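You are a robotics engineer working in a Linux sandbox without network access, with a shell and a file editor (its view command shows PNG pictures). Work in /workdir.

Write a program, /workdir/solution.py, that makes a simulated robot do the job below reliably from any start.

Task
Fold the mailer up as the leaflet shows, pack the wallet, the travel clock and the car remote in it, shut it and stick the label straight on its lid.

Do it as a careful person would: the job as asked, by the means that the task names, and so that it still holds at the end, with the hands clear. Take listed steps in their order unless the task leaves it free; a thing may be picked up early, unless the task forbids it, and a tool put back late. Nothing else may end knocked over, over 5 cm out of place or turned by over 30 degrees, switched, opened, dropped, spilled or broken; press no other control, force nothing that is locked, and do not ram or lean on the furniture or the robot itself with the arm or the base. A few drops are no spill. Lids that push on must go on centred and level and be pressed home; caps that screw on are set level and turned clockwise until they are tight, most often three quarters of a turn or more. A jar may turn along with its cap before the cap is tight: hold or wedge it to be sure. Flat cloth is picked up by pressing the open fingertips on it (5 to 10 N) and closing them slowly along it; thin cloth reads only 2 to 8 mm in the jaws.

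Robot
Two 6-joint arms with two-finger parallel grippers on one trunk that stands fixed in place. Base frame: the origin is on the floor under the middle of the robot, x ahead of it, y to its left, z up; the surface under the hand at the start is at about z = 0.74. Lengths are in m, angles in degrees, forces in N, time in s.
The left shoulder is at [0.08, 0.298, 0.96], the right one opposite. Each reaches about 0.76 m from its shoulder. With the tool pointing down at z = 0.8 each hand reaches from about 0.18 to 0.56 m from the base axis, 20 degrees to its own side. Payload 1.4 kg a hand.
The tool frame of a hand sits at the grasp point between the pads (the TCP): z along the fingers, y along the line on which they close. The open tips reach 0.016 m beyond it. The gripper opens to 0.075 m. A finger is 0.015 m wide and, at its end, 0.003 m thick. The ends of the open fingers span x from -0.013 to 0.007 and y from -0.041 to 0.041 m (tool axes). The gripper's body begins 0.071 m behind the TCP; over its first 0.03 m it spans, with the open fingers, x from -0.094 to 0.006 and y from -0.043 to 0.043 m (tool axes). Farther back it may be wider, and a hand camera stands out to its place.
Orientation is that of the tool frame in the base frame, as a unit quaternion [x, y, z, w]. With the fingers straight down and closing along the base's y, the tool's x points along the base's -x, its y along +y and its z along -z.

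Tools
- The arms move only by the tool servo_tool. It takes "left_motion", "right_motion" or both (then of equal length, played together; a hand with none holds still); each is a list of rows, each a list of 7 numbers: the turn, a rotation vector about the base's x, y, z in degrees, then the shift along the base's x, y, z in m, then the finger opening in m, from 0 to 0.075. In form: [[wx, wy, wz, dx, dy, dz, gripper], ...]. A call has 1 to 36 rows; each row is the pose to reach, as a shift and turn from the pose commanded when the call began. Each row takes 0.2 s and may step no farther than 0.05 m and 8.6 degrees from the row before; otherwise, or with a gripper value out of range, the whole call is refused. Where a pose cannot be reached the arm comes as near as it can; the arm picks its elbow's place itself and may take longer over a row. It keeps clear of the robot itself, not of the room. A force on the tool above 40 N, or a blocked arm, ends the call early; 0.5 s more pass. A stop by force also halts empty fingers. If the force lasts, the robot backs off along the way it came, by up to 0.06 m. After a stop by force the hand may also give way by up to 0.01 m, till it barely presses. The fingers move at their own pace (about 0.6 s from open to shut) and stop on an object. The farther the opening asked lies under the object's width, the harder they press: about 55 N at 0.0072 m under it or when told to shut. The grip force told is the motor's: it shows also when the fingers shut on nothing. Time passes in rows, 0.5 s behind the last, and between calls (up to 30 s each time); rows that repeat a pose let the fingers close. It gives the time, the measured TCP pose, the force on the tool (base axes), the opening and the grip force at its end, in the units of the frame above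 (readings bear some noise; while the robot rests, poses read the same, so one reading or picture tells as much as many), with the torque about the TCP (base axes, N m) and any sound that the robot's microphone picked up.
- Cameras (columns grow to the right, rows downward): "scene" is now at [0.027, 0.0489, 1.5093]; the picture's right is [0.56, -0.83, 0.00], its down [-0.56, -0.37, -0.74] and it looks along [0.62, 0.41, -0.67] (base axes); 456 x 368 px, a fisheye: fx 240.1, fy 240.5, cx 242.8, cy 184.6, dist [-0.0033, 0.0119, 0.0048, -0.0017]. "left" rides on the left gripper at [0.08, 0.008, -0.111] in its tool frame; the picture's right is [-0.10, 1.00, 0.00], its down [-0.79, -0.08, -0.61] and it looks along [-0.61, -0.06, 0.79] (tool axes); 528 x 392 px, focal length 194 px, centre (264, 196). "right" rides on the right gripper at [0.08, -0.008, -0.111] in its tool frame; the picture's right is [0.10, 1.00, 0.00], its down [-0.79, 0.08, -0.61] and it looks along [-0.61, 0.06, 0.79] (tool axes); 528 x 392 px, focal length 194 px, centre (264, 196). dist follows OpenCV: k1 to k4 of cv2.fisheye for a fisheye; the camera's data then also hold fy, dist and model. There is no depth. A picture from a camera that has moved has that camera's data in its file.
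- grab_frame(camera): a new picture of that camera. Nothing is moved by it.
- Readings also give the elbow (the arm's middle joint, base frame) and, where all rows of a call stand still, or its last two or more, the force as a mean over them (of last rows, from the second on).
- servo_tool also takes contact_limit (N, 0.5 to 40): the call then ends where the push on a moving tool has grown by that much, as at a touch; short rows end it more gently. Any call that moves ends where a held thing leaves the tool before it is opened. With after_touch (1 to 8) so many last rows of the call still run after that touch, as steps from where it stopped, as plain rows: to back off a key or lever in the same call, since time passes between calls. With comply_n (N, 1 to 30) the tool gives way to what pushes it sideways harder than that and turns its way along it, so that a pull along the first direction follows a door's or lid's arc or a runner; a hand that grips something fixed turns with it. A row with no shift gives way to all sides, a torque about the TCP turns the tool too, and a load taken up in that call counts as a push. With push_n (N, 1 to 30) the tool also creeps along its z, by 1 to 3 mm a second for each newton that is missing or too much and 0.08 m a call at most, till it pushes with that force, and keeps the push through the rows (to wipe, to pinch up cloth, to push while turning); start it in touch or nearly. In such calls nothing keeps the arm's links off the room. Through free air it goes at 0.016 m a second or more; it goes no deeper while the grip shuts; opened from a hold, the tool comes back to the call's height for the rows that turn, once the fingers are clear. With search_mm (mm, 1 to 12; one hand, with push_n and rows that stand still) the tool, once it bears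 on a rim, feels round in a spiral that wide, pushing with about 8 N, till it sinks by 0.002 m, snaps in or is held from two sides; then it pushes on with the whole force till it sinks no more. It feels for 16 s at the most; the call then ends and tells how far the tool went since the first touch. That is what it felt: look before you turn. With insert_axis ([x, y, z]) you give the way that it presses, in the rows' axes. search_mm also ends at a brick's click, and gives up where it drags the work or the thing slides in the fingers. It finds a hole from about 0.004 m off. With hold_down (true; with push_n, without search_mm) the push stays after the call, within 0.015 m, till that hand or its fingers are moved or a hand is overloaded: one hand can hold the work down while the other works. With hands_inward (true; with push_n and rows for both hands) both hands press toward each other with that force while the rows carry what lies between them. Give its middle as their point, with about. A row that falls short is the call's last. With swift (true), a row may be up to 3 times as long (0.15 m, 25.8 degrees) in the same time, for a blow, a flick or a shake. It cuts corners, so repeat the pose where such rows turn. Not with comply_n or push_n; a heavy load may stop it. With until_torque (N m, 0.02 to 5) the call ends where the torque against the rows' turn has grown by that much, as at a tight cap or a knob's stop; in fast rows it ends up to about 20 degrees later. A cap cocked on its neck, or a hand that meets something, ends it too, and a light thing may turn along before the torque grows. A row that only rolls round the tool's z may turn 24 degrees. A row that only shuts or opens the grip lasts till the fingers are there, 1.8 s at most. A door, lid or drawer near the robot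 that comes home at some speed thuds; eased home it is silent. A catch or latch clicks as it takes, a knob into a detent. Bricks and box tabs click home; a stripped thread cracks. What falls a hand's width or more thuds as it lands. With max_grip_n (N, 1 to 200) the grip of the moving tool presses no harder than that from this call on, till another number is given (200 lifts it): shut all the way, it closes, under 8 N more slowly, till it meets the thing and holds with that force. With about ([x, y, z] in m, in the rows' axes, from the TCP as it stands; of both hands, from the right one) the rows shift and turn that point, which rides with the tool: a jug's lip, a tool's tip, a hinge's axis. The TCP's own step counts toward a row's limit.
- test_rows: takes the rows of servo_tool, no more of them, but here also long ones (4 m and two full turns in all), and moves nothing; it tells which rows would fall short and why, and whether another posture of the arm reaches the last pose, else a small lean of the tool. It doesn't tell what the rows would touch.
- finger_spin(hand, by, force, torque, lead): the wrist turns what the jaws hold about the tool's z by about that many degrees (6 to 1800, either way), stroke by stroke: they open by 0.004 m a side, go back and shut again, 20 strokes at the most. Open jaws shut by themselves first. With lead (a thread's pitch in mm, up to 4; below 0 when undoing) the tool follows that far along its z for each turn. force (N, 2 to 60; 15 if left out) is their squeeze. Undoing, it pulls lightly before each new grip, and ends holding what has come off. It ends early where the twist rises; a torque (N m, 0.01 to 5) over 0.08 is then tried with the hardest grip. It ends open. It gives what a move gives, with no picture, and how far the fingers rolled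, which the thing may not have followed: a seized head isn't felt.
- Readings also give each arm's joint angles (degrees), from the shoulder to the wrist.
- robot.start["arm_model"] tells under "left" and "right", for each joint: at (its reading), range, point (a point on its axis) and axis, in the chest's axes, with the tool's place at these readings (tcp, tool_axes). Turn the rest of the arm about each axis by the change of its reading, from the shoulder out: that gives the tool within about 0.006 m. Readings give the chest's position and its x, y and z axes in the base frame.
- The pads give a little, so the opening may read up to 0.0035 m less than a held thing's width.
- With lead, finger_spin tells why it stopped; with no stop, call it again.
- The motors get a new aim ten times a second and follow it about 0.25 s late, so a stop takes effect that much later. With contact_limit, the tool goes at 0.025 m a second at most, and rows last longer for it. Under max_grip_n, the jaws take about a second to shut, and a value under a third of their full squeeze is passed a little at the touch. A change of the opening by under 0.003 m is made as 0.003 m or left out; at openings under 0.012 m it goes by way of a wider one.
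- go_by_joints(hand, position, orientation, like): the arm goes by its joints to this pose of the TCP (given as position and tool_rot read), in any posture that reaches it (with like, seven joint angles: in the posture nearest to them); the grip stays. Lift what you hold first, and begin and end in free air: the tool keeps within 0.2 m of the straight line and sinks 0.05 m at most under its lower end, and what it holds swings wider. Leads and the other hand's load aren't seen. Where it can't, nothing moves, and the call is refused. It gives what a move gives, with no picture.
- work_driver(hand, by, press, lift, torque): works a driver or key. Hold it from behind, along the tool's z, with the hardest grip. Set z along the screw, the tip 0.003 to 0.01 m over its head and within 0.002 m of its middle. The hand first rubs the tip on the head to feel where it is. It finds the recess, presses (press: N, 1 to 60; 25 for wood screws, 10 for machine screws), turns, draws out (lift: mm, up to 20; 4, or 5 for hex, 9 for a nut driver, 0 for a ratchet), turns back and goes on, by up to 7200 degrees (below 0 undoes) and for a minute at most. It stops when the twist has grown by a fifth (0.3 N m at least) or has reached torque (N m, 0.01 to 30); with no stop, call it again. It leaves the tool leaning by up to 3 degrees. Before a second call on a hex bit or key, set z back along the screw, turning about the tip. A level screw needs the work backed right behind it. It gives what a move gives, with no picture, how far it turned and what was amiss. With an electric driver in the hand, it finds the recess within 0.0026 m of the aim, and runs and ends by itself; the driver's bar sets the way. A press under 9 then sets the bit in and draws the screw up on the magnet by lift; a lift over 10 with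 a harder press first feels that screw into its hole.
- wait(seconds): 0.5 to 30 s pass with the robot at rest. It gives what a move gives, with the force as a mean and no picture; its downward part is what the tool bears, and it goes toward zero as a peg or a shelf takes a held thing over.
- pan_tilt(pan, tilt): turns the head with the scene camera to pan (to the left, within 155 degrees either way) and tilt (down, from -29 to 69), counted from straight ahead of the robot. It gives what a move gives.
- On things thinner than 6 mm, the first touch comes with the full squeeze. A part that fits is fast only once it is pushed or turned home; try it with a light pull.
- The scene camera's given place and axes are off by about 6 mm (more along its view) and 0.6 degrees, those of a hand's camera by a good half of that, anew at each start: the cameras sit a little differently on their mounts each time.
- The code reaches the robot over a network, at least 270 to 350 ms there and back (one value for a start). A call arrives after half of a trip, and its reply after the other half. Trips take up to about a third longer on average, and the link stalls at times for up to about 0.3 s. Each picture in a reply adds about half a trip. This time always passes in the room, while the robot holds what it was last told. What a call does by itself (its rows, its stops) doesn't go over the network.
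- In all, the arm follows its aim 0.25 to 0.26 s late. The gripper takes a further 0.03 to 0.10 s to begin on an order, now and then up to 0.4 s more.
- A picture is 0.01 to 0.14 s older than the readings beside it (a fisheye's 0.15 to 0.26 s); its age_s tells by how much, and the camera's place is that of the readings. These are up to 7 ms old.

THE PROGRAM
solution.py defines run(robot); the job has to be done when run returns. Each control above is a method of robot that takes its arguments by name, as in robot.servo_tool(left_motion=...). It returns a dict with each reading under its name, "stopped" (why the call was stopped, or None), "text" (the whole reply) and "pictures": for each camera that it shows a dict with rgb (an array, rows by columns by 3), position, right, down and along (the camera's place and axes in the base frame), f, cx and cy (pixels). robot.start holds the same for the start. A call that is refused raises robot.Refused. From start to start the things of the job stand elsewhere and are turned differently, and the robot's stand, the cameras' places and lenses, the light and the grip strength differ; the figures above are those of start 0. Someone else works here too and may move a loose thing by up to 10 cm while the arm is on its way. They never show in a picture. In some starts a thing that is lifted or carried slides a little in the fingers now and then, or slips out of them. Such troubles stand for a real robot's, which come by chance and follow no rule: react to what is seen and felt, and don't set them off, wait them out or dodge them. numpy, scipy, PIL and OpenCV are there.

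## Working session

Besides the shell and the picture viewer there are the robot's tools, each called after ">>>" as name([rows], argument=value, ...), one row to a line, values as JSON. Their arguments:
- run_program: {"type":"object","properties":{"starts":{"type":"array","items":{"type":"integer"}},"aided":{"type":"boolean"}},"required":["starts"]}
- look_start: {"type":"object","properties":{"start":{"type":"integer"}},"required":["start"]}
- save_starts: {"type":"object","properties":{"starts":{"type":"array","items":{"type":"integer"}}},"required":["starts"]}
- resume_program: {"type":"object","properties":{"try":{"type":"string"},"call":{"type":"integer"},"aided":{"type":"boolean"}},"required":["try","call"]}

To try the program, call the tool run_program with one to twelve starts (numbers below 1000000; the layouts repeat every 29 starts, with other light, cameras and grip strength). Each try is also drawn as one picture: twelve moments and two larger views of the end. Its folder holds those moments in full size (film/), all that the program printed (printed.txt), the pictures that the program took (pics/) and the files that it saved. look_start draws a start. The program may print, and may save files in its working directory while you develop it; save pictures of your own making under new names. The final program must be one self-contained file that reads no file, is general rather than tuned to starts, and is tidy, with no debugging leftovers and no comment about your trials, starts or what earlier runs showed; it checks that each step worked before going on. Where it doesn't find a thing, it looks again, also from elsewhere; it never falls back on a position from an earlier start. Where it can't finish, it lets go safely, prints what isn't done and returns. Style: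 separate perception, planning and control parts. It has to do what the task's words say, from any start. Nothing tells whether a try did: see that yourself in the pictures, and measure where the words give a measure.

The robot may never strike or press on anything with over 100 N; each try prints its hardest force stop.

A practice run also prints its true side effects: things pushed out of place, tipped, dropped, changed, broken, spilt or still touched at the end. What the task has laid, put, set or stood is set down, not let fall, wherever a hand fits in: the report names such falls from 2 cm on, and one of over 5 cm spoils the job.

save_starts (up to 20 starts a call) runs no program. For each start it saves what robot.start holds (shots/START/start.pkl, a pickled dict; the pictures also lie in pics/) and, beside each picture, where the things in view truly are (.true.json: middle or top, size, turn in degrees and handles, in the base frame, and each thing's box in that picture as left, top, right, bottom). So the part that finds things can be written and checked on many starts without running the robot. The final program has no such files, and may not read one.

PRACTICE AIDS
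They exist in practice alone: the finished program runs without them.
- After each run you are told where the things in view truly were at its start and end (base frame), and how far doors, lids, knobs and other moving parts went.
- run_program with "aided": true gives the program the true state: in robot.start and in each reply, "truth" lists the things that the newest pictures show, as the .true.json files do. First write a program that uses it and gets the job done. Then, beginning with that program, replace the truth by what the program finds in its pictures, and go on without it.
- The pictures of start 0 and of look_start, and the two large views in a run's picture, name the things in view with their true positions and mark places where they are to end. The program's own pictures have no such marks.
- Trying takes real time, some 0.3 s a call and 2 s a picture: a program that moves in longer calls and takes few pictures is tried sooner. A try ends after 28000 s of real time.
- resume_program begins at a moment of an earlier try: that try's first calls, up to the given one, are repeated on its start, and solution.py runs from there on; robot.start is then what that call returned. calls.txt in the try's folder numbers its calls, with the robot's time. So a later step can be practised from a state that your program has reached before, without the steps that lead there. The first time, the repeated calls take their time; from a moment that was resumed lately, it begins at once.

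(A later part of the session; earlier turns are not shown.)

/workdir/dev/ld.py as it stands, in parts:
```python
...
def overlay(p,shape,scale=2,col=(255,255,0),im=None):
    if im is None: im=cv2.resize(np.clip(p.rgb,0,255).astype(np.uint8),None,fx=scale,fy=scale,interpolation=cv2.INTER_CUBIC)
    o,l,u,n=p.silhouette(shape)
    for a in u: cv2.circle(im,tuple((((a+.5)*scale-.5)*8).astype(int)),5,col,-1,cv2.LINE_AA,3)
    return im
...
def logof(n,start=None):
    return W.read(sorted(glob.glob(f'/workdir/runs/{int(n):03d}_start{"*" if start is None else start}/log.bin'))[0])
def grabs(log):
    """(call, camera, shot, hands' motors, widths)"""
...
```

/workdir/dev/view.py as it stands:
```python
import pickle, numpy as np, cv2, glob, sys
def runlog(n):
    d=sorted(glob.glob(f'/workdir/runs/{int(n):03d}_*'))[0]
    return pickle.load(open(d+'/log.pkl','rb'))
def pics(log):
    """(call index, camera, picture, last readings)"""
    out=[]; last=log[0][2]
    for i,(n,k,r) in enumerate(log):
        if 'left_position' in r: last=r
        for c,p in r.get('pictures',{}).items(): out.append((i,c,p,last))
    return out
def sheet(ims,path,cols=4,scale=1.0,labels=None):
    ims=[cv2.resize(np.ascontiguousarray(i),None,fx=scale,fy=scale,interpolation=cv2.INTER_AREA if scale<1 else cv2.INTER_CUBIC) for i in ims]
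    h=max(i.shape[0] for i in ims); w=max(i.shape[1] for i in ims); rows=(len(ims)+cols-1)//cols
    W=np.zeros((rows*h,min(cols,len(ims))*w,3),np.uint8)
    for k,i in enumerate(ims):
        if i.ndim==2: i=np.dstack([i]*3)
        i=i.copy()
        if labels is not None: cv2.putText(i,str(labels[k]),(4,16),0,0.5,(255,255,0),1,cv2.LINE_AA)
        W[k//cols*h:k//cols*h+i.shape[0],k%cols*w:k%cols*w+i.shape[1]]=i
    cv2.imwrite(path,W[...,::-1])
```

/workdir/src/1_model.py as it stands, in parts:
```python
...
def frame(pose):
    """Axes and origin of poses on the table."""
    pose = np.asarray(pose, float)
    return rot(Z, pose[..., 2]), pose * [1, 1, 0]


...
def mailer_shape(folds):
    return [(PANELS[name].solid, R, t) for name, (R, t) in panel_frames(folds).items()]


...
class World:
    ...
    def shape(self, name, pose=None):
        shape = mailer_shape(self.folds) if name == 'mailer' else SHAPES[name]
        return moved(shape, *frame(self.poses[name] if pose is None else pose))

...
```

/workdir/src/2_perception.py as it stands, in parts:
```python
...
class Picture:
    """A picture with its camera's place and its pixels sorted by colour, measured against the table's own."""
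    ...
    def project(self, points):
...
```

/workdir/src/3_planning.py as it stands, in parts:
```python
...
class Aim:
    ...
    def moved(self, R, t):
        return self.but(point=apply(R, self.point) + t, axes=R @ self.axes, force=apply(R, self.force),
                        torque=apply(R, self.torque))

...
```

View /workdir/runs/117_start10/film.png

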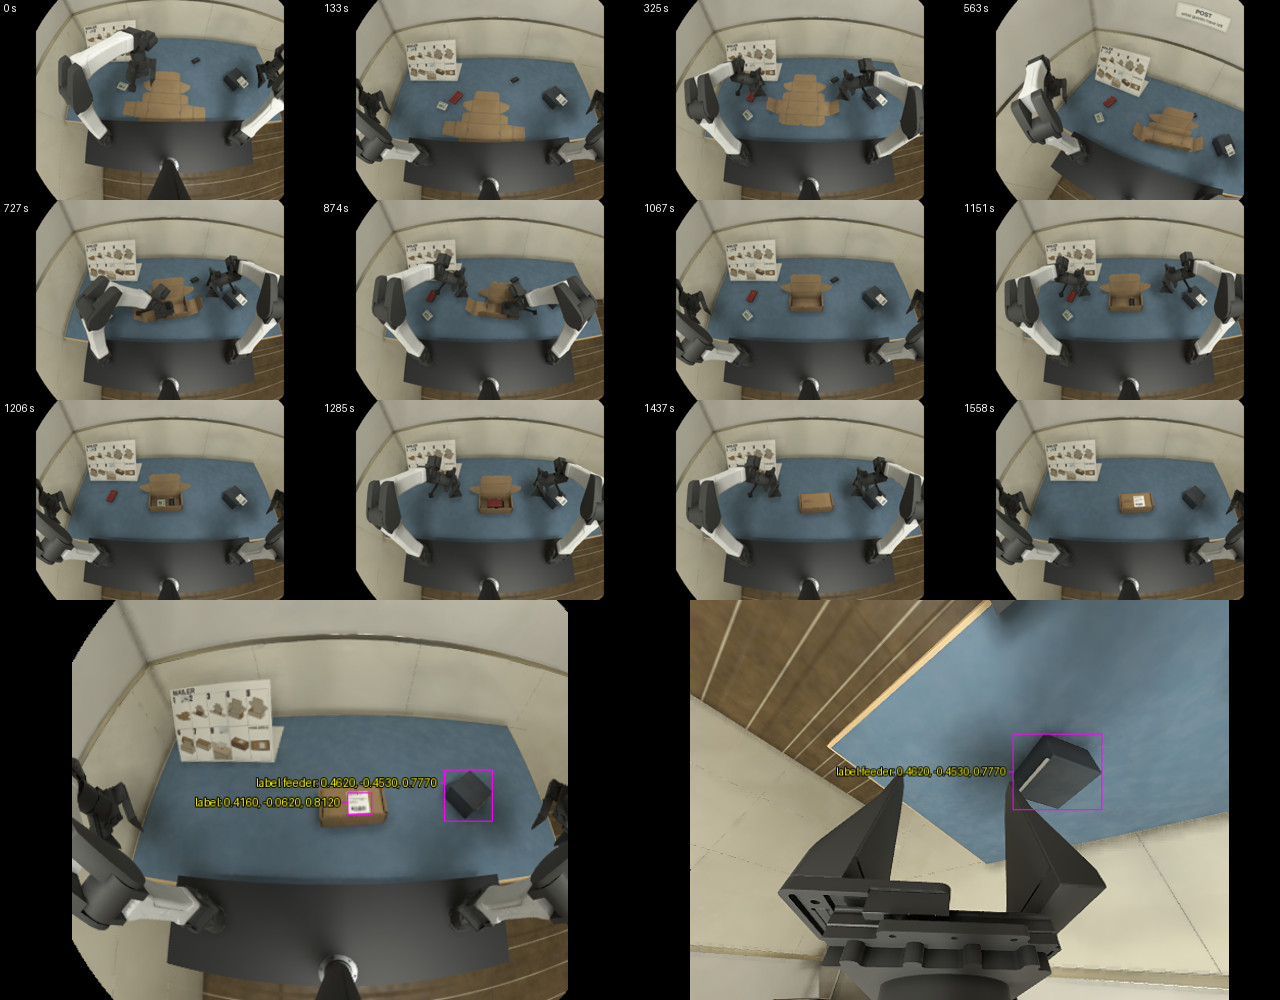

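```bash
cd /workdir; ls v | head -40; ls; ls *.md *.txt 2>/dev/null; grep -n "LABEL_SPOT" -r dev/*.py | head; sed -n 1,415p src/2_perception.py
```

```text
a.png
all0.png
all1.png
all2.png
b.png
comp.png
s0_left.png
s0_right.png
s0_scene.png
__pycache__
dev
pics
runs
shots
solution.py
src
start0
v
dev/l4.py:9:    pose=grid[o[0]]; a=[x.for_side(1).placed(pose) for x in lay_label(p)[-1:]+leave_label(p)]; b=[x.for_side(-1).placed(pose) for x in dab(10-LABEL_SPOT,22,8)]


# ======================================================================================================================
# Perception
# ======================================================================================================================

class Picture:
    """A picture with its camera's place and its pixels sorted by colour, measured against the table's own."""

    def __init__(self, shot, axes, origin, arms, tint=None):
        self.axes, self.origin = axes, origin
        self.focal = np.array([shot['f'], shot.get('fy', shot['f'])])
        self.fisheye = shot['dist'] if shot.get('model') == 'fisheye' else None
        self.centre = np.array([shot['cx'], shot['cy']]) - 0.5
        self.rgb = cv2.GaussianBlur(np.asarray(shot['rgb'], np.float32), (0, 0), 0.7)
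        log = np.log(self.rgb + 5)
        warm, red, light = log[..., 0] - log[..., 2], log[..., 0] - log[..., 1], log.mean(2)
        if tint is None:
            lit = light > np.log(35)
            bluest = lit & (np.abs(warm - np.percentile(warm[lit], 4)) < 0.1)
            tint = np.median(warm[bluest]), np.median(red[bluest])
        self.tint = tint
        warm, red = warm - tint[0], red - tint[1]
        table = warm < 0.14
        light = light - np.median(light[table & (light > np.log(35))] if table.mean() > 0.03 else light)
        table &= light > -0.9
        card = (warm > 0.55) & (red > 0.2) & (red < 0.62)
        seen = ~self.hidden_by(*arms)
        grey = seen & ~table & (warm < 0.55)
        self.layers = {'table': table, 'card': card, 'ground': table | card, 'thing': seen & ~table & ~card,
                       'red': seen & (red > 0.62), 'pale': grey & (light > -0.15), 'dark': grey & (light < -0.25),
                       'white': grey & (light > 0.1)}
        self.layers['not card'] = seen & ~card
        self.layers['not white'] = ~self.layers['white'] & (light < 0.35) & seen

    def project(self, points):
        local = (points - self.origin) @ self.axes
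        if self.fisheye is None:
            return self.centre + self.focal * local[..., :2] / np.maximum(local[..., 2:], 5)
        off = np.linalg.norm(local[..., :2], axis=-1, keepdims=True) + 1e-9
        angle = np.arctan2(off, local[..., 2:])
        bent = angle * np.polyval([*self.fisheye[::-1], 1], angle ** 2)
        return self.centre + self.focal * local[..., :2] * bent / off

    def paint(self, clouds):
        """The mask of the pixels that convex clouds of points cover."""
        mask = np.zeros(self.rgb.shape[:2], np.uint8)
        for cloud in clouds:
            cloud = cloud[(cloud - self.origin) @ self.axes[:, 2] > 15]
            if len(cloud) > 2:
                cv2.fillConvexPoly(mask, cv2.convexHull((16 * self.project(cloud)).astype(np.int32)), 1, shift=4)
        return mask > 0

    def cover(self, shape):
        return self.paint(np.vstack([solid.corners, solid.points[::3]]) @ R.T + t for solid, R, t in shape)

    def hidden_by(self, middles, radii):
        apart = np.linalg.norm(middles - self.origin, axis=1) > radii + 35
        ball = unit(np.array([v for v in itertools.product((-1, 0, 1), repeat=3) if any(v)], float))
        return self.paint(middles[apart, None] + (radii[apart, None, None] + 3) * ball)

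    def read(self, mask, pixels):
        """A mask's values at pixels; False outside the picture."""
        u, v = np.moveaxis(np.round(pixels).astype(int), -1, 0)
        height, width = mask.shape
        return (u >= 0) & (u < width) & (v >= 0) & (v < height) & mask[v.clip(0, height - 1), u.clip(0, width - 1)]

    def silhouette(self, shape):
        """The points on a shape's outline in this picture: their solid, place in it, pixel and outward normal."""
        found = []
        for number, (solid, R, t) in enumerate(shape):
            eye = (self.origin - t) @ R
            across = unit(np.cross(solid.starts - eye, solid.tangents))
            heights = (solid.corners - eye) @ across.T
            sense = (heights.max(0) < 0.01).astype(int) - (heights.min(0) > -0.01)
            chosen = sense[solid.edge_of] != 0
            edges, local = solid.edge_of[chosen], solid.points[chosen]
            if solid.half[2] <= BOARD / 2:      # a board's cut edge is dark: the edge that shows is its near face's
                local[:, 2] = solid.middle[2] + np.copysign(solid.half[2], eye[2])
            found.append((np.full(len(edges), number), local, local @ R.T + t, solid.tangents[edges] @ R.T,
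                          (sense[:, None] * across)[edges] @ R.T))
        owners, local, points, tangents, outward = map(np.concatenate, zip(*found))
        pixels = self.project(points)
        normals = unit(self.project(points + 0.2 * tangents) - pixels)[:, ::-1] * [1, -1]
        normals *= np.sign(((self.project(points + 0.2 * outward) - pixels) * normals).sum(1, keepdims=True))
        clear = ~self.cover(shape)
        free = self.read(clear, pixels + 2.8 * normals) & self.read(clear, pixels + 4.5 * normals)
        free &= (points - self.origin) @ self.axes[:, 2] > 30
        return owners[free], local[free], pixels[free], normals[free]

    def find_edges(self, pixels, normals, radius, inside, outside):
        """Where along each normal one layer gives way to another: whether it does, and how many pixels out."""
        steps = np.arange(-radius - 3, radius + 3.1, 0.5)
        track = pixels[:, None] + steps[:, None] * normals[:, None]
        colours = np.stack([map_coordinates(self.rgb[..., c], [track[..., 1], track[..., 0]], order=1)
                            for c in range(3)], -1)
        change = np.linalg.norm(colours[:, 7:-3] - colours[:, 3:-7], axis=-1)
        peak = (change[:, 1:-1] >= change[:, :-2]) & (change[:, 1:-1] >= change[:, 2:])
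        valid = self.read(self.layers[inside], track[:, 1:-11]) & self.read(self.layers[outside], track[:, 11:-1])
        strength = change[:, 1:-1] * peak * valid / (1 + (steps[6:-6] / (2 * radius)) ** 2)
        best, rows = strength.argmax(1), np.arange(len(pixels))
        before, at, after = (change[rows, best + k] for k in range(3))
        fine = np.clip(0.25 * (before - after) / np.minimum(before - 2 * at + after, -1e-6), -0.25, 0.25)
        return strength[rows, best] > 8, steps[6:-6][best] + fine

    def support(self, shape, number):
        """How well the edges of one board of a shape show: each point that should be in view counts from -1 to 1."""
        solid, R, t = shape[number]
        eye = (self.origin - t) @ R - solid.middle
        if abs(eye[2]) < 0.25 * np.linalg.norm(eye) or np.linalg.norm(eye) > 450:
            return 0
        near = (solid.points[:, 2] > solid.middle[2]) == (eye[2] > 0)
        points, tangents = solid.points[near] @ R.T + t, solid.tangents[solid.edge_of[near]] @ R.T
        pixels = self.project(points)
        normals = unit(self.project(points + 0.2 * tangents) - pixels)[:, ::-1] * [1, -1]
        seen = self.read(self.layers['ground'], pixels - 4 * normals) & self.read(self.layers['ground'], pixels + 4 * normals)
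        for other, R, t in shape[:number] + shape[number + 1:]:
            start, ends = (self.origin - t) @ R, (points - t) @ R
            share = (start[2] - BOARD / 2) / (start[2] - ends[:, 2:] + 1e-9)
            seen &= (np.abs(share[:, 0] - 0.49) > 0.49) | (other.distance(start + share * (ends - start)) > 0)
        track = pixels[:, None] + np.arange(-3, 4)[:, None] * normals[:, None]
        light = np.log(5 + map_coordinates(self.rgb[..., 0], [track[..., 1], track[..., 0]], order=1))
        return (np.clip(np.abs(light[:, 3:] - light[:, :-3]).max(1) / 0.08, 0, 2) - 1)[seen].sum()

    def shadow(self, points):
        """Where on the table's plane the camera sees points."""
        return (self.origin + (points - self.origin) * self.origin[2] / (self.origin[2] - points[:, 2:]))[:, :2]


PLAN_STEP = 4


def plan_grid(middle, half):
    xs, ys = (m + PLAN_STEP * np.arange(-(h // PLAN_STEP), h // PLAN_STEP + 1) for m, h in zip(middle, half))
    return np.stack(np.meshgrid(xs, ys, 0., indexing='ij'), -1)[:, :, 0]


def large_patches(mask, share, width):
    """The patches of a mask that are wider than so many cells and have a share of the largest one's area."""
    _, patches, stats, _ = cv2.connectedComponentsWithStats(cv2.morphologyEx(np.uint8(mask), cv2.MORPH_OPEN, np.ones((width, width))))
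    areas = stats[1:, cv2.CC_STAT_AREA]
    return np.isin(patches, 1 + np.flatnonzero(areas >= share * areas.max(initial=0)))


def find_table(picture):
    """The rectangle round the table's colour."""
    grid = plan_grid((600, 0), (480, 950))
    blue = large_patches(picture.read(picture.layers['table'], picture.project(grid)), 0.1, 7)
    if not blue.any():
        raise Trouble('the table is not in view')
    return cv2.boxPoints(cv2.minAreaRect(np.float32(grid[blue][:, :2]))).astype(float)


def find_leaflet(picture, world):
    """The upright block round the leaflet's pale patch that takes up least of the table."""
    grid = plan_grid((600, 0), (480, 950))
    on_table = world.inside_table(grid) > 20
    pale = large_patches(picture.read(picture.layers['pale'], picture.project(grid)) & on_table, 1, 3)
    if pale.sum() * PLAN_STEP ** 2 < 150 ** 2:
        return []
    blocks = []
    for yaw in range(0, 90, 2):
        patch, table = (to_local((0, 0, yaw), grid[cells])[:, :2] for cells in (pale, on_table))
        low, high = patch.min(0), patch.max(0)
        blocks.append((((table >= low) & (table <= high)).all(1).sum(), yaw, low[0], high[0], low[1], high[1]))
    _, yaw, *bounds = min(blocks)
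    return alone(Solid(rectangle(*bounds), 0, 270, 50), rot(Z, yaw))


def match(picture, contrast, shape, guess, reach, yaws):
    """The pose near a guess at which a shape's shadow covers most of its colour and is ringed by the ground's.

    contrast gives for points on the table 1 where they show the colour and -1 where they show the ground.
    """
    shadows = [[picture.shadow(corners_of([one])) for one in moved(shape, *frame([*guess[:2], yaw]))] for yaw in yaws]
    cloud = np.concatenate(sum(shadows, []))
    middle, half = (cloud.max(0) + cloud.min(0)) / 2, np.ptp(cloud, axis=0) / 2 + 24
    plan, patch = np.float32(contrast(plan_grid(middle, half + reach))), plan_grid(middle, half)
    best = (-np.inf, None)
    for yaw, shadow in zip(yaws, shadows):
        mask = np.zeros(patch.shape[:2], np.uint8)
        for points in shadow:
            cells = 16 * (points - patch[0, 0, :2])[:, ::-1] / PLAN_STEP
            cv2.fillConvexPoly(mask, cv2.convexHull(cells.astype(np.int32)), 1, shift=4)
        ring = cv2.dilate(mask, np.ones((9, 9))) - mask
        scores = cv2.matchTemplate(plan, np.float32(mask / mask.sum() - ring / ring.sum()) / 2, cv2.TM_CCORR)
        cell = np.unravel_index(scores.argmax(), scores.shape)
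        if scores[cell] > best[0]:
            shift = PLAN_STEP * (cell - (np.array(scores.shape) - 1) / 2)
            best = scores[cell], np.array([*(guess[:2] + shift * (1 - corners_of(shape)[:, 2].mean() / picture.origin[2])), yaw])
    return best


Fit = namedtuple('Fit', 'values covariance count share')


def fit(pictures, shape_of, start, spread, inside, outside, radii):
    """The values near a start for which a shape's outline lies on the edges in the pictures."""
    start = np.array(start, float)
    values, prior, nudge = start.copy(), np.diag(1 / np.square(spread, dtype=float)), 0.05
    for radius in radii:
        shape = shape_of(values)
        nudged = [[np.array(column) for column in list(zip(*shape_of(values + nudge * e)))[1:]] for e in np.eye(len(start))]
        slopes, gaps, expected = [np.zeros((0, len(start)))], [np.zeros(0)], 0
        for picture in pictures:
            owners, local, pixels, normals = picture.silhouette(shape)
            if not len(owners):
                continue
            found, gap = picture.find_edges(pixels, normals, radius, inside, outside)
            shifts = [((picture.project(apply(R[owners], local) + t[owners]) - pixels) * normals).sum(1) for R, t in nudged]
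            slopes.append(np.stack(shifts, 1)[found] / nudge)
            gaps.append(gap[found])
            expected += (picture.read(picture.layers[inside], pixels - 3 * normals)
                         | picture.read(picture.layers[outside], pixels - 3 * normals)).sum()
        slopes, gaps, step = np.concatenate(slopes), np.concatenate(gaps), np.zeros(len(start))
        for scale in radius * np.array([1, 0.5, 0.3, 0.2, 0.2]):
            weights = 1 / (1 + ((gaps - slopes @ step) / scale) ** 2)
            information = slopes.T @ (weights[:, None] * slopes) + prior
            step = np.linalg.solve(information, slopes.T @ (weights * gaps) + prior @ (start - values))
        values += step
    count = int((np.abs(gaps - slopes @ step) < 1.5).sum())
    return Fit(values, np.linalg.inv(information), count, count / max(expected, 1))


# How a thing looks: its colour and the ground's for finding it, and the layers on the two sides of its outline.
Look = namedtuple('Look', 'colour ground inside outside period')
LOOKS = {'mailer': Look('card', 'table', 'card', 'table', 360),
         'wallet': Look('red', 'ground', 'thing', 'ground', 180),
         'clock': Look('pale', 'ground', 'thing', 'ground', 180),
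         'remote': Look('dark', 'ground', 'thing', 'ground', 180),
         'label': Look('white', 'dark', 'white', 'not white', 180)}
Sighting = namedtuple('Sighting', 'camera motors axes origin weight placing')


class Calibration:
    """The errors of both arms and of the scene camera, worked out from sightings of the flat blank."""

    ARM_SPREAD = np.r_[0.7, 1, 1, 1.5, 1.5, 3, [0.25] * 3, [3.5] * 3, [0.5] * 3, [5] * 3]
    USUAL = -0.75 * np.isin(np.arange(42), (13, 31))           # both shoulders lean back a little
    SCENE_SPREAD = np.r_[[0.6] * 3, 6, 6, 9]
    HAND_NOISE, SCENE_NOISE = np.r_[[0.05] * 3, [0.3] * 3], np.r_[[0.01] * 3, [0.1] * 3]

    def __init__(self):
        self.errors = self.USUAL.copy()
        self.placings = []
        self.sightings = []

    def arm(self, side, errors=None):
        errors = self.errors if errors is None else errors
        return Arm(side, errors[:18] if side == RIGHT else errors[18:36])

    def scene(self, axes, origin, errors=None):
        errors = self.errors if errors is None else errors
        return axes @ rotation(errors[36:39]), origin + axes @ errors[39:42]

    def add(self, picture, camera, state):
        """Measures a camera's place from the blank. state holds the arm's motor angles or the scene camera's place."""
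        pose, origin = self.placings[-1], picture.origin
        blank = moved(mailer_shape({}), *frame(pose))

        def seen_from(shift):
            back = rotation(shift[:3]).T
            return moved(blank, back, origin - back @ (origin + shift[3:]))

        first = not any(s.camera == camera for s in self.sightings)
        radii = (8, 5, 3, 3) if camera == 'scene' else (40, 28, 18, 10, 5, 3, 3) if first else (24, 14, 8, 4, 3)
        found = fit([picture], seen_from, np.zeros(6), [4] * 3 + [15] * 3, 'card', 'table', radii)
        if found.count < 70 or found.share < 0.6:
            return False
        R, t = frame(pose)
        noise = self.SCENE_NOISE if camera == 'scene' else self.HAND_NOISE
        weight = np.linalg.cholesky(np.linalg.inv(0.5 * found.covariance + np.diag(noise ** 2))).T
        self.sightings.append(Sighting(camera, state, R.T @ rotation(found.values[:3]) @ picture.axes,
                                       R.T @ (origin + found.values[3:] - t), weight, len(self.placings) - 1))
        return True

    def misfits(self, values):
        """How far each sighting lies from what the errors and the blank's placings predict, in spreads."""
        placings, misfits = values[42:].reshape(-1, 3), np.zeros((len(self.sightings), 6))
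        for camera in {s.camera for s in self.sightings}:
            numbers = [n for n, s in enumerate(self.sightings) if s.camera == camera]
            _, states, axes, origins, weights, placing = zip(*(self.sightings[n] for n in numbers))
            if camera == 'scene':
                own_axes, own_origins = self.scene(*map(np.array, zip(*states)), values)
            else:
                arm = self.arm(camera, values)
                own_axes, own_origins = arm.camera(arm.from_motors(np.array(states)))
            R, t = frame(placings[list(placing)])
            gaps = np.hstack([turn_between(R @ np.array(axes), own_axes), own_origins - apply(R, origins) - t])
            misfits[numbers] = apply(np.array(weights), gaps)
        return misfits

    def solve(self):
        """Gauss-Newton steps in which sightings that fit badly count less."""
        values = np.r_[self.errors, np.ravel(self.placings)]
        usual = np.r_[self.USUAL, values[42:]]
        prior = np.diag(np.r_[self.ARM_SPREAD, self.ARM_SPREAD, self.SCENE_SPREAD, np.full(len(values) - 42, 100)] ** -2.)
        for _ in range(2):
            gaps = self.misfits(values).ravel()
            slopes = np.stack([self.misfits(values + 0.01 * e).ravel() - gaps for e in np.eye(len(values))], 1) / 0.01
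            weights = np.ones(len(gaps))
            for _ in range(6):
                step = np.linalg.solve(slopes.T @ (weights[:, None] * slopes) + prior, prior @ (usual - values) - slopes.T @ (weights * gaps))
                weights = np.repeat(1 / (1 + ((gaps + slopes @ step).reshape(-1, 6) ** 2).mean(1) / 9), 6)
            values = values + step
        self.errors, self.placings = values[:42], list(values[42:].reshape(-1, 3))
        return np.sqrt(np.mean(self.misfits(values) ** 2, axis=1))


class Eyes:
    """Takes pictures and keeps the world up to date with them. A camera is 'scene' or a hand's side."""

    def __init__(self, rig, world):
        self.rig, self.world = rig, world
        self.calibration = Calibration()
        self.tints = {}

    def take(self, camera):
        """A new picture, and the state of the camera from which its place was reckoned."""
        shot = self.rig.grab(camera)
        if camera == 'scene':
            u, _, v = np.linalg.svd(np.array([shot['right'], shot['down'], shot['along']]).T)
            state = u @ v, 1000 * np.array(shot['position']) - TABLE_TOP
            place = self.calibration.scene(*state)
        else:
            hand = self.rig.hands[camera]
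            state = hand.bent_motors()
            place = hand.arm.camera(hand.arm.from_motors(state))
        arms = [np.concatenate(parts) for parts in zip(*(hand.spheres() for hand in self.rig.hands.values()))]
        picture = Picture(shot, *place, arms, self.tints.get(camera))
        self.tints[camera] = picture.tint
        return picture, state

    def pictures(self, *cameras):
        return [self.take(camera)[0] for camera in cameras]

    def calibrate(self, camera):
        """Adds a sighting of the flat blank, if the camera sees enough of it."""
        picture, state = self.take(camera)
        if not self.calibration.add(picture, camera, state):
            return False
        self.misfits = self.calibration.solve()
        for side, hand in self.rig.hands.items():
            hand.arm = self.calibration.arm(side)
        self.world.poses['mailer'] = self.calibration.placings[-1]
        return True

    def search(self, name, picture, guess=(500, 0, 0), reach=(400, 760), turn=180, step=10, least=0.3):
        """The coarse pose of a thing near a guess, or None."""
        world, look, pose = self.world, LOOKS[name], np.array(guess, float)
        layer = picture.layers[look.colour].astype(int) - picture.layers[look.ground]
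        if name in ITEM_SIZES:
            layer = np.where((layer > 0) & ~picture.cover(world.shape('feeder') + world.leaflet + TRUNK), 1, -1)

        def contrast(grid):
            pixels = picture.project(grid)
            return (picture.read(layer > 0, pixels).astype(int) - picture.read(layer < 0, pixels)) * (world.inside_table(grid) > 0)

        shape, turn = world.shape(name, (0, 0, 0)), min(turn, look.period / 2)
        _, pose = match(picture, contrast, shape, pose, np.array(reach), pose[2] + np.arange(-turn, turn + 1, step))
        self.score, pose = match(picture, contrast, shape, pose, np.array([40, 40]), pose[2] + step * np.arange(-1, 1.1, 0.25))
        return pose if self.score > least else None

    def find_feeder(self, picture):
        """The pose of the label on its feeder, which lies behind it, or None."""
        pose = self.search('label', picture)
        if pose is None:
            return None
        pose = max((pose + [0, 0, turn] for turn in (0, 90, 180, 270)),
                   key=lambda turned: picture.layers['thing'][picture.cover(self.world.shape('feeder', turned))].mean())
        return self.refine('label', [picture], pose).values

    def refine(self, name, pictures, guess, radii=(8, 5, 3), spread=(12, 12, 10)):
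        look = LOOKS[name]
        return fit(pictures, lambda pose: self.world.shape(name, pose), guess, spread, look.inside, look.outside, radii)

    def scan_fold(self, pictures, name, angles):
        """Sets a fold to the angle at which the mailer covers most card and least table, and the panel's edges show."""
        R, t = frame(self.world.poses['mailer'])
        worth = [p.layers['card'].astype(float) - p.layers['table'] for p in pictures]
        sizes = [np.sum((p.origin - t) ** 2) / np.prod(p.focal) for p in pictures]
        scores = []
        for angle in angles:
            shape = moved(mailer_shape({**self.world.folds, name: angle}), R, t)
            scores.append(sum(size * w[p.cover(shape)].sum() + 40 * p.support(shape, list(PANELS).index(name))
                              for p, w, size in zip(pictures, worth, sizes)) - 0.5 * abs(angle - self.world.folds[name]))
        self.world.folds[name] = float(angles[int(np.argmax(scores))])

    def fit_mailer(self, pictures, loose, radii, spread=(8, 8, 4)):
        """Fits the mailer's pose and its loose folds to the pictures."""
        world = self.world

        def shape_of(values):
            return moved(mailer_shape({**world.folds, **dict(zip(loose, values[3:]))}), *frame(values[:3]))

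        start = np.r_[world.poses['mailer'], [world.folds[name] for name in loose]]
        return fit(pictures, shape_of, start, np.r_[spread, [4] * len(loose)], 'card', 'not card', radii)

    def find_item(self, name, picture):
        pose = self.search(name, picture, least=0.35)
        return None if pose is None else self.refine(name, [picture], pose, (4, 3), (4, 4, 5)).values

    def find_blank(self, picture):
        pose = self.search('mailer', picture)
        return None if pose is None else self.refine('mailer', [picture], pose).values

    def notice_shift(self):
        """Begins a new placing of the blank if it has been moved since the last."""
        picture, = self.pictures('scene')
        known = self.calibration.placings[-1]
        found = self.refine('mailer', [picture], known)
        pose = found.values if found.share > 0.6 else self.find_blank(picture)
        if pose is not None and np.linalg.norm(pose_change(known, pose) * [1, 1, 3]) > 8:
            self.calibration.placings.append(pose)
```

```bash
cd /workdir/dev; ls *.py | tr '\n' ' '; cat > k1.py <<'E'
from ld import *
run,start,call=map(int,sys.argv[1:4])
log=logof(run,start); marks=[(i,k,r) for i,n,k,r in log if n=='mark']
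G=[g for g in grabs(log) if call-2<=g[0]<=call]
m=[x for x in marks if x[0]==call][0]; d=m[2] if isinstance(m[2],dict) else m[1]
d=d if 'places' in d else list(d.values())[0]
print(d['before'],d['pose'],d['folds'],d['got'])
ims=[]
for g,(ax,o,t) in zip(G,d['places']):
    p=Picture(g[2],ax,o,d['arms'],t); sh=moved(mailer_shape(d['got'][1]),*frame(d['got'][0])); im=overlay(p,sh,2)
    c=(p.project(np.r_[d['got'][0][:2],70][None])[0]*2).astype(int).clip((250,220),(im.shape[1]-250,im.shape[0]-220)); ims.append(im[c[1]-220:c[1]+220,c[0]-250:c[0]+250])
cv2.imwrite('/workdir/v/a.png',np.hstack(ims)[...,::-1])
E
python k1.py 117 3 349
```

```text
calls.py clear.py d1.py d2.py devrun.py dry.py ear.py ed.py flatfit.py geo.py harness.py items.py kin.py l1.py l2.py l3.py l4.py l5.py ld.py lib0.py lib1.py lib2.py lib3.py lib4.py lib5.py lib6.py lim.py looks.py mock.py multi.py opt.py places.py pp.py s066.py s_left.py scan.py sheet.py show.py t1.py t10.py t11.py t12.py t13.py t14.py t15.py t16.py t17.py t18.py t19.py t2.py t20.py t21.py t22.py t23.py t24.py t25.py t3.py t4.py t5.py t6.py t7.py t8.py t9.py u1.py u2.py u3.py u4.py u5.py u6.py u7.py util.py view.py wrap.py x_peel.py (array([425.,  15., -90.]), {'front': 90, 'back': np.float64(88.19356710827185), 'lid': np.float64(-0.22052894613707863), 'tuck': 0.0, 'right front ear': 90, 'right back ear': 90, 'right wing': 0.0, 'right outer': 90, 'right top': 90, 'right inner': 90, 'left front ear': 90, 'left back ear': 90, 'left wing': 0.0, 'left outer': 90, 'left top': 90, 'left inner': 90}, {'front', 'lid', 'back'}) [422.55   9.66 -90.38] {'right front ear': 89.4, 'right inner': 94.3, 'right top': 85.1, 'front': 90.3, 'left front ear': 89.4, 'left outer': 89.6, 'left top': 89.2, 'left inner': 90.2, 'left back ear': 89.4, 'back': 89.4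, 'lid': -1.1, 'right wing': -0.3, 'left wing': 1.2} (array([425.,  15., -90.]), {'front': 90, 'back': np.float64(88.19356710827185), 'lid': np.float64(-0.22052894613707863), 'tuck': 0.0, 'right front ear': 90, 'right back ear': 90, 'right wing': 0.0, 'right outer': 90, 'right top': 90, 'right inner': 90, 'left front ear': 90, 'left back ear': 90, 'left wing': 0.0, 'left outer': 90, 'left top': 90, 'left inner': 90})
```

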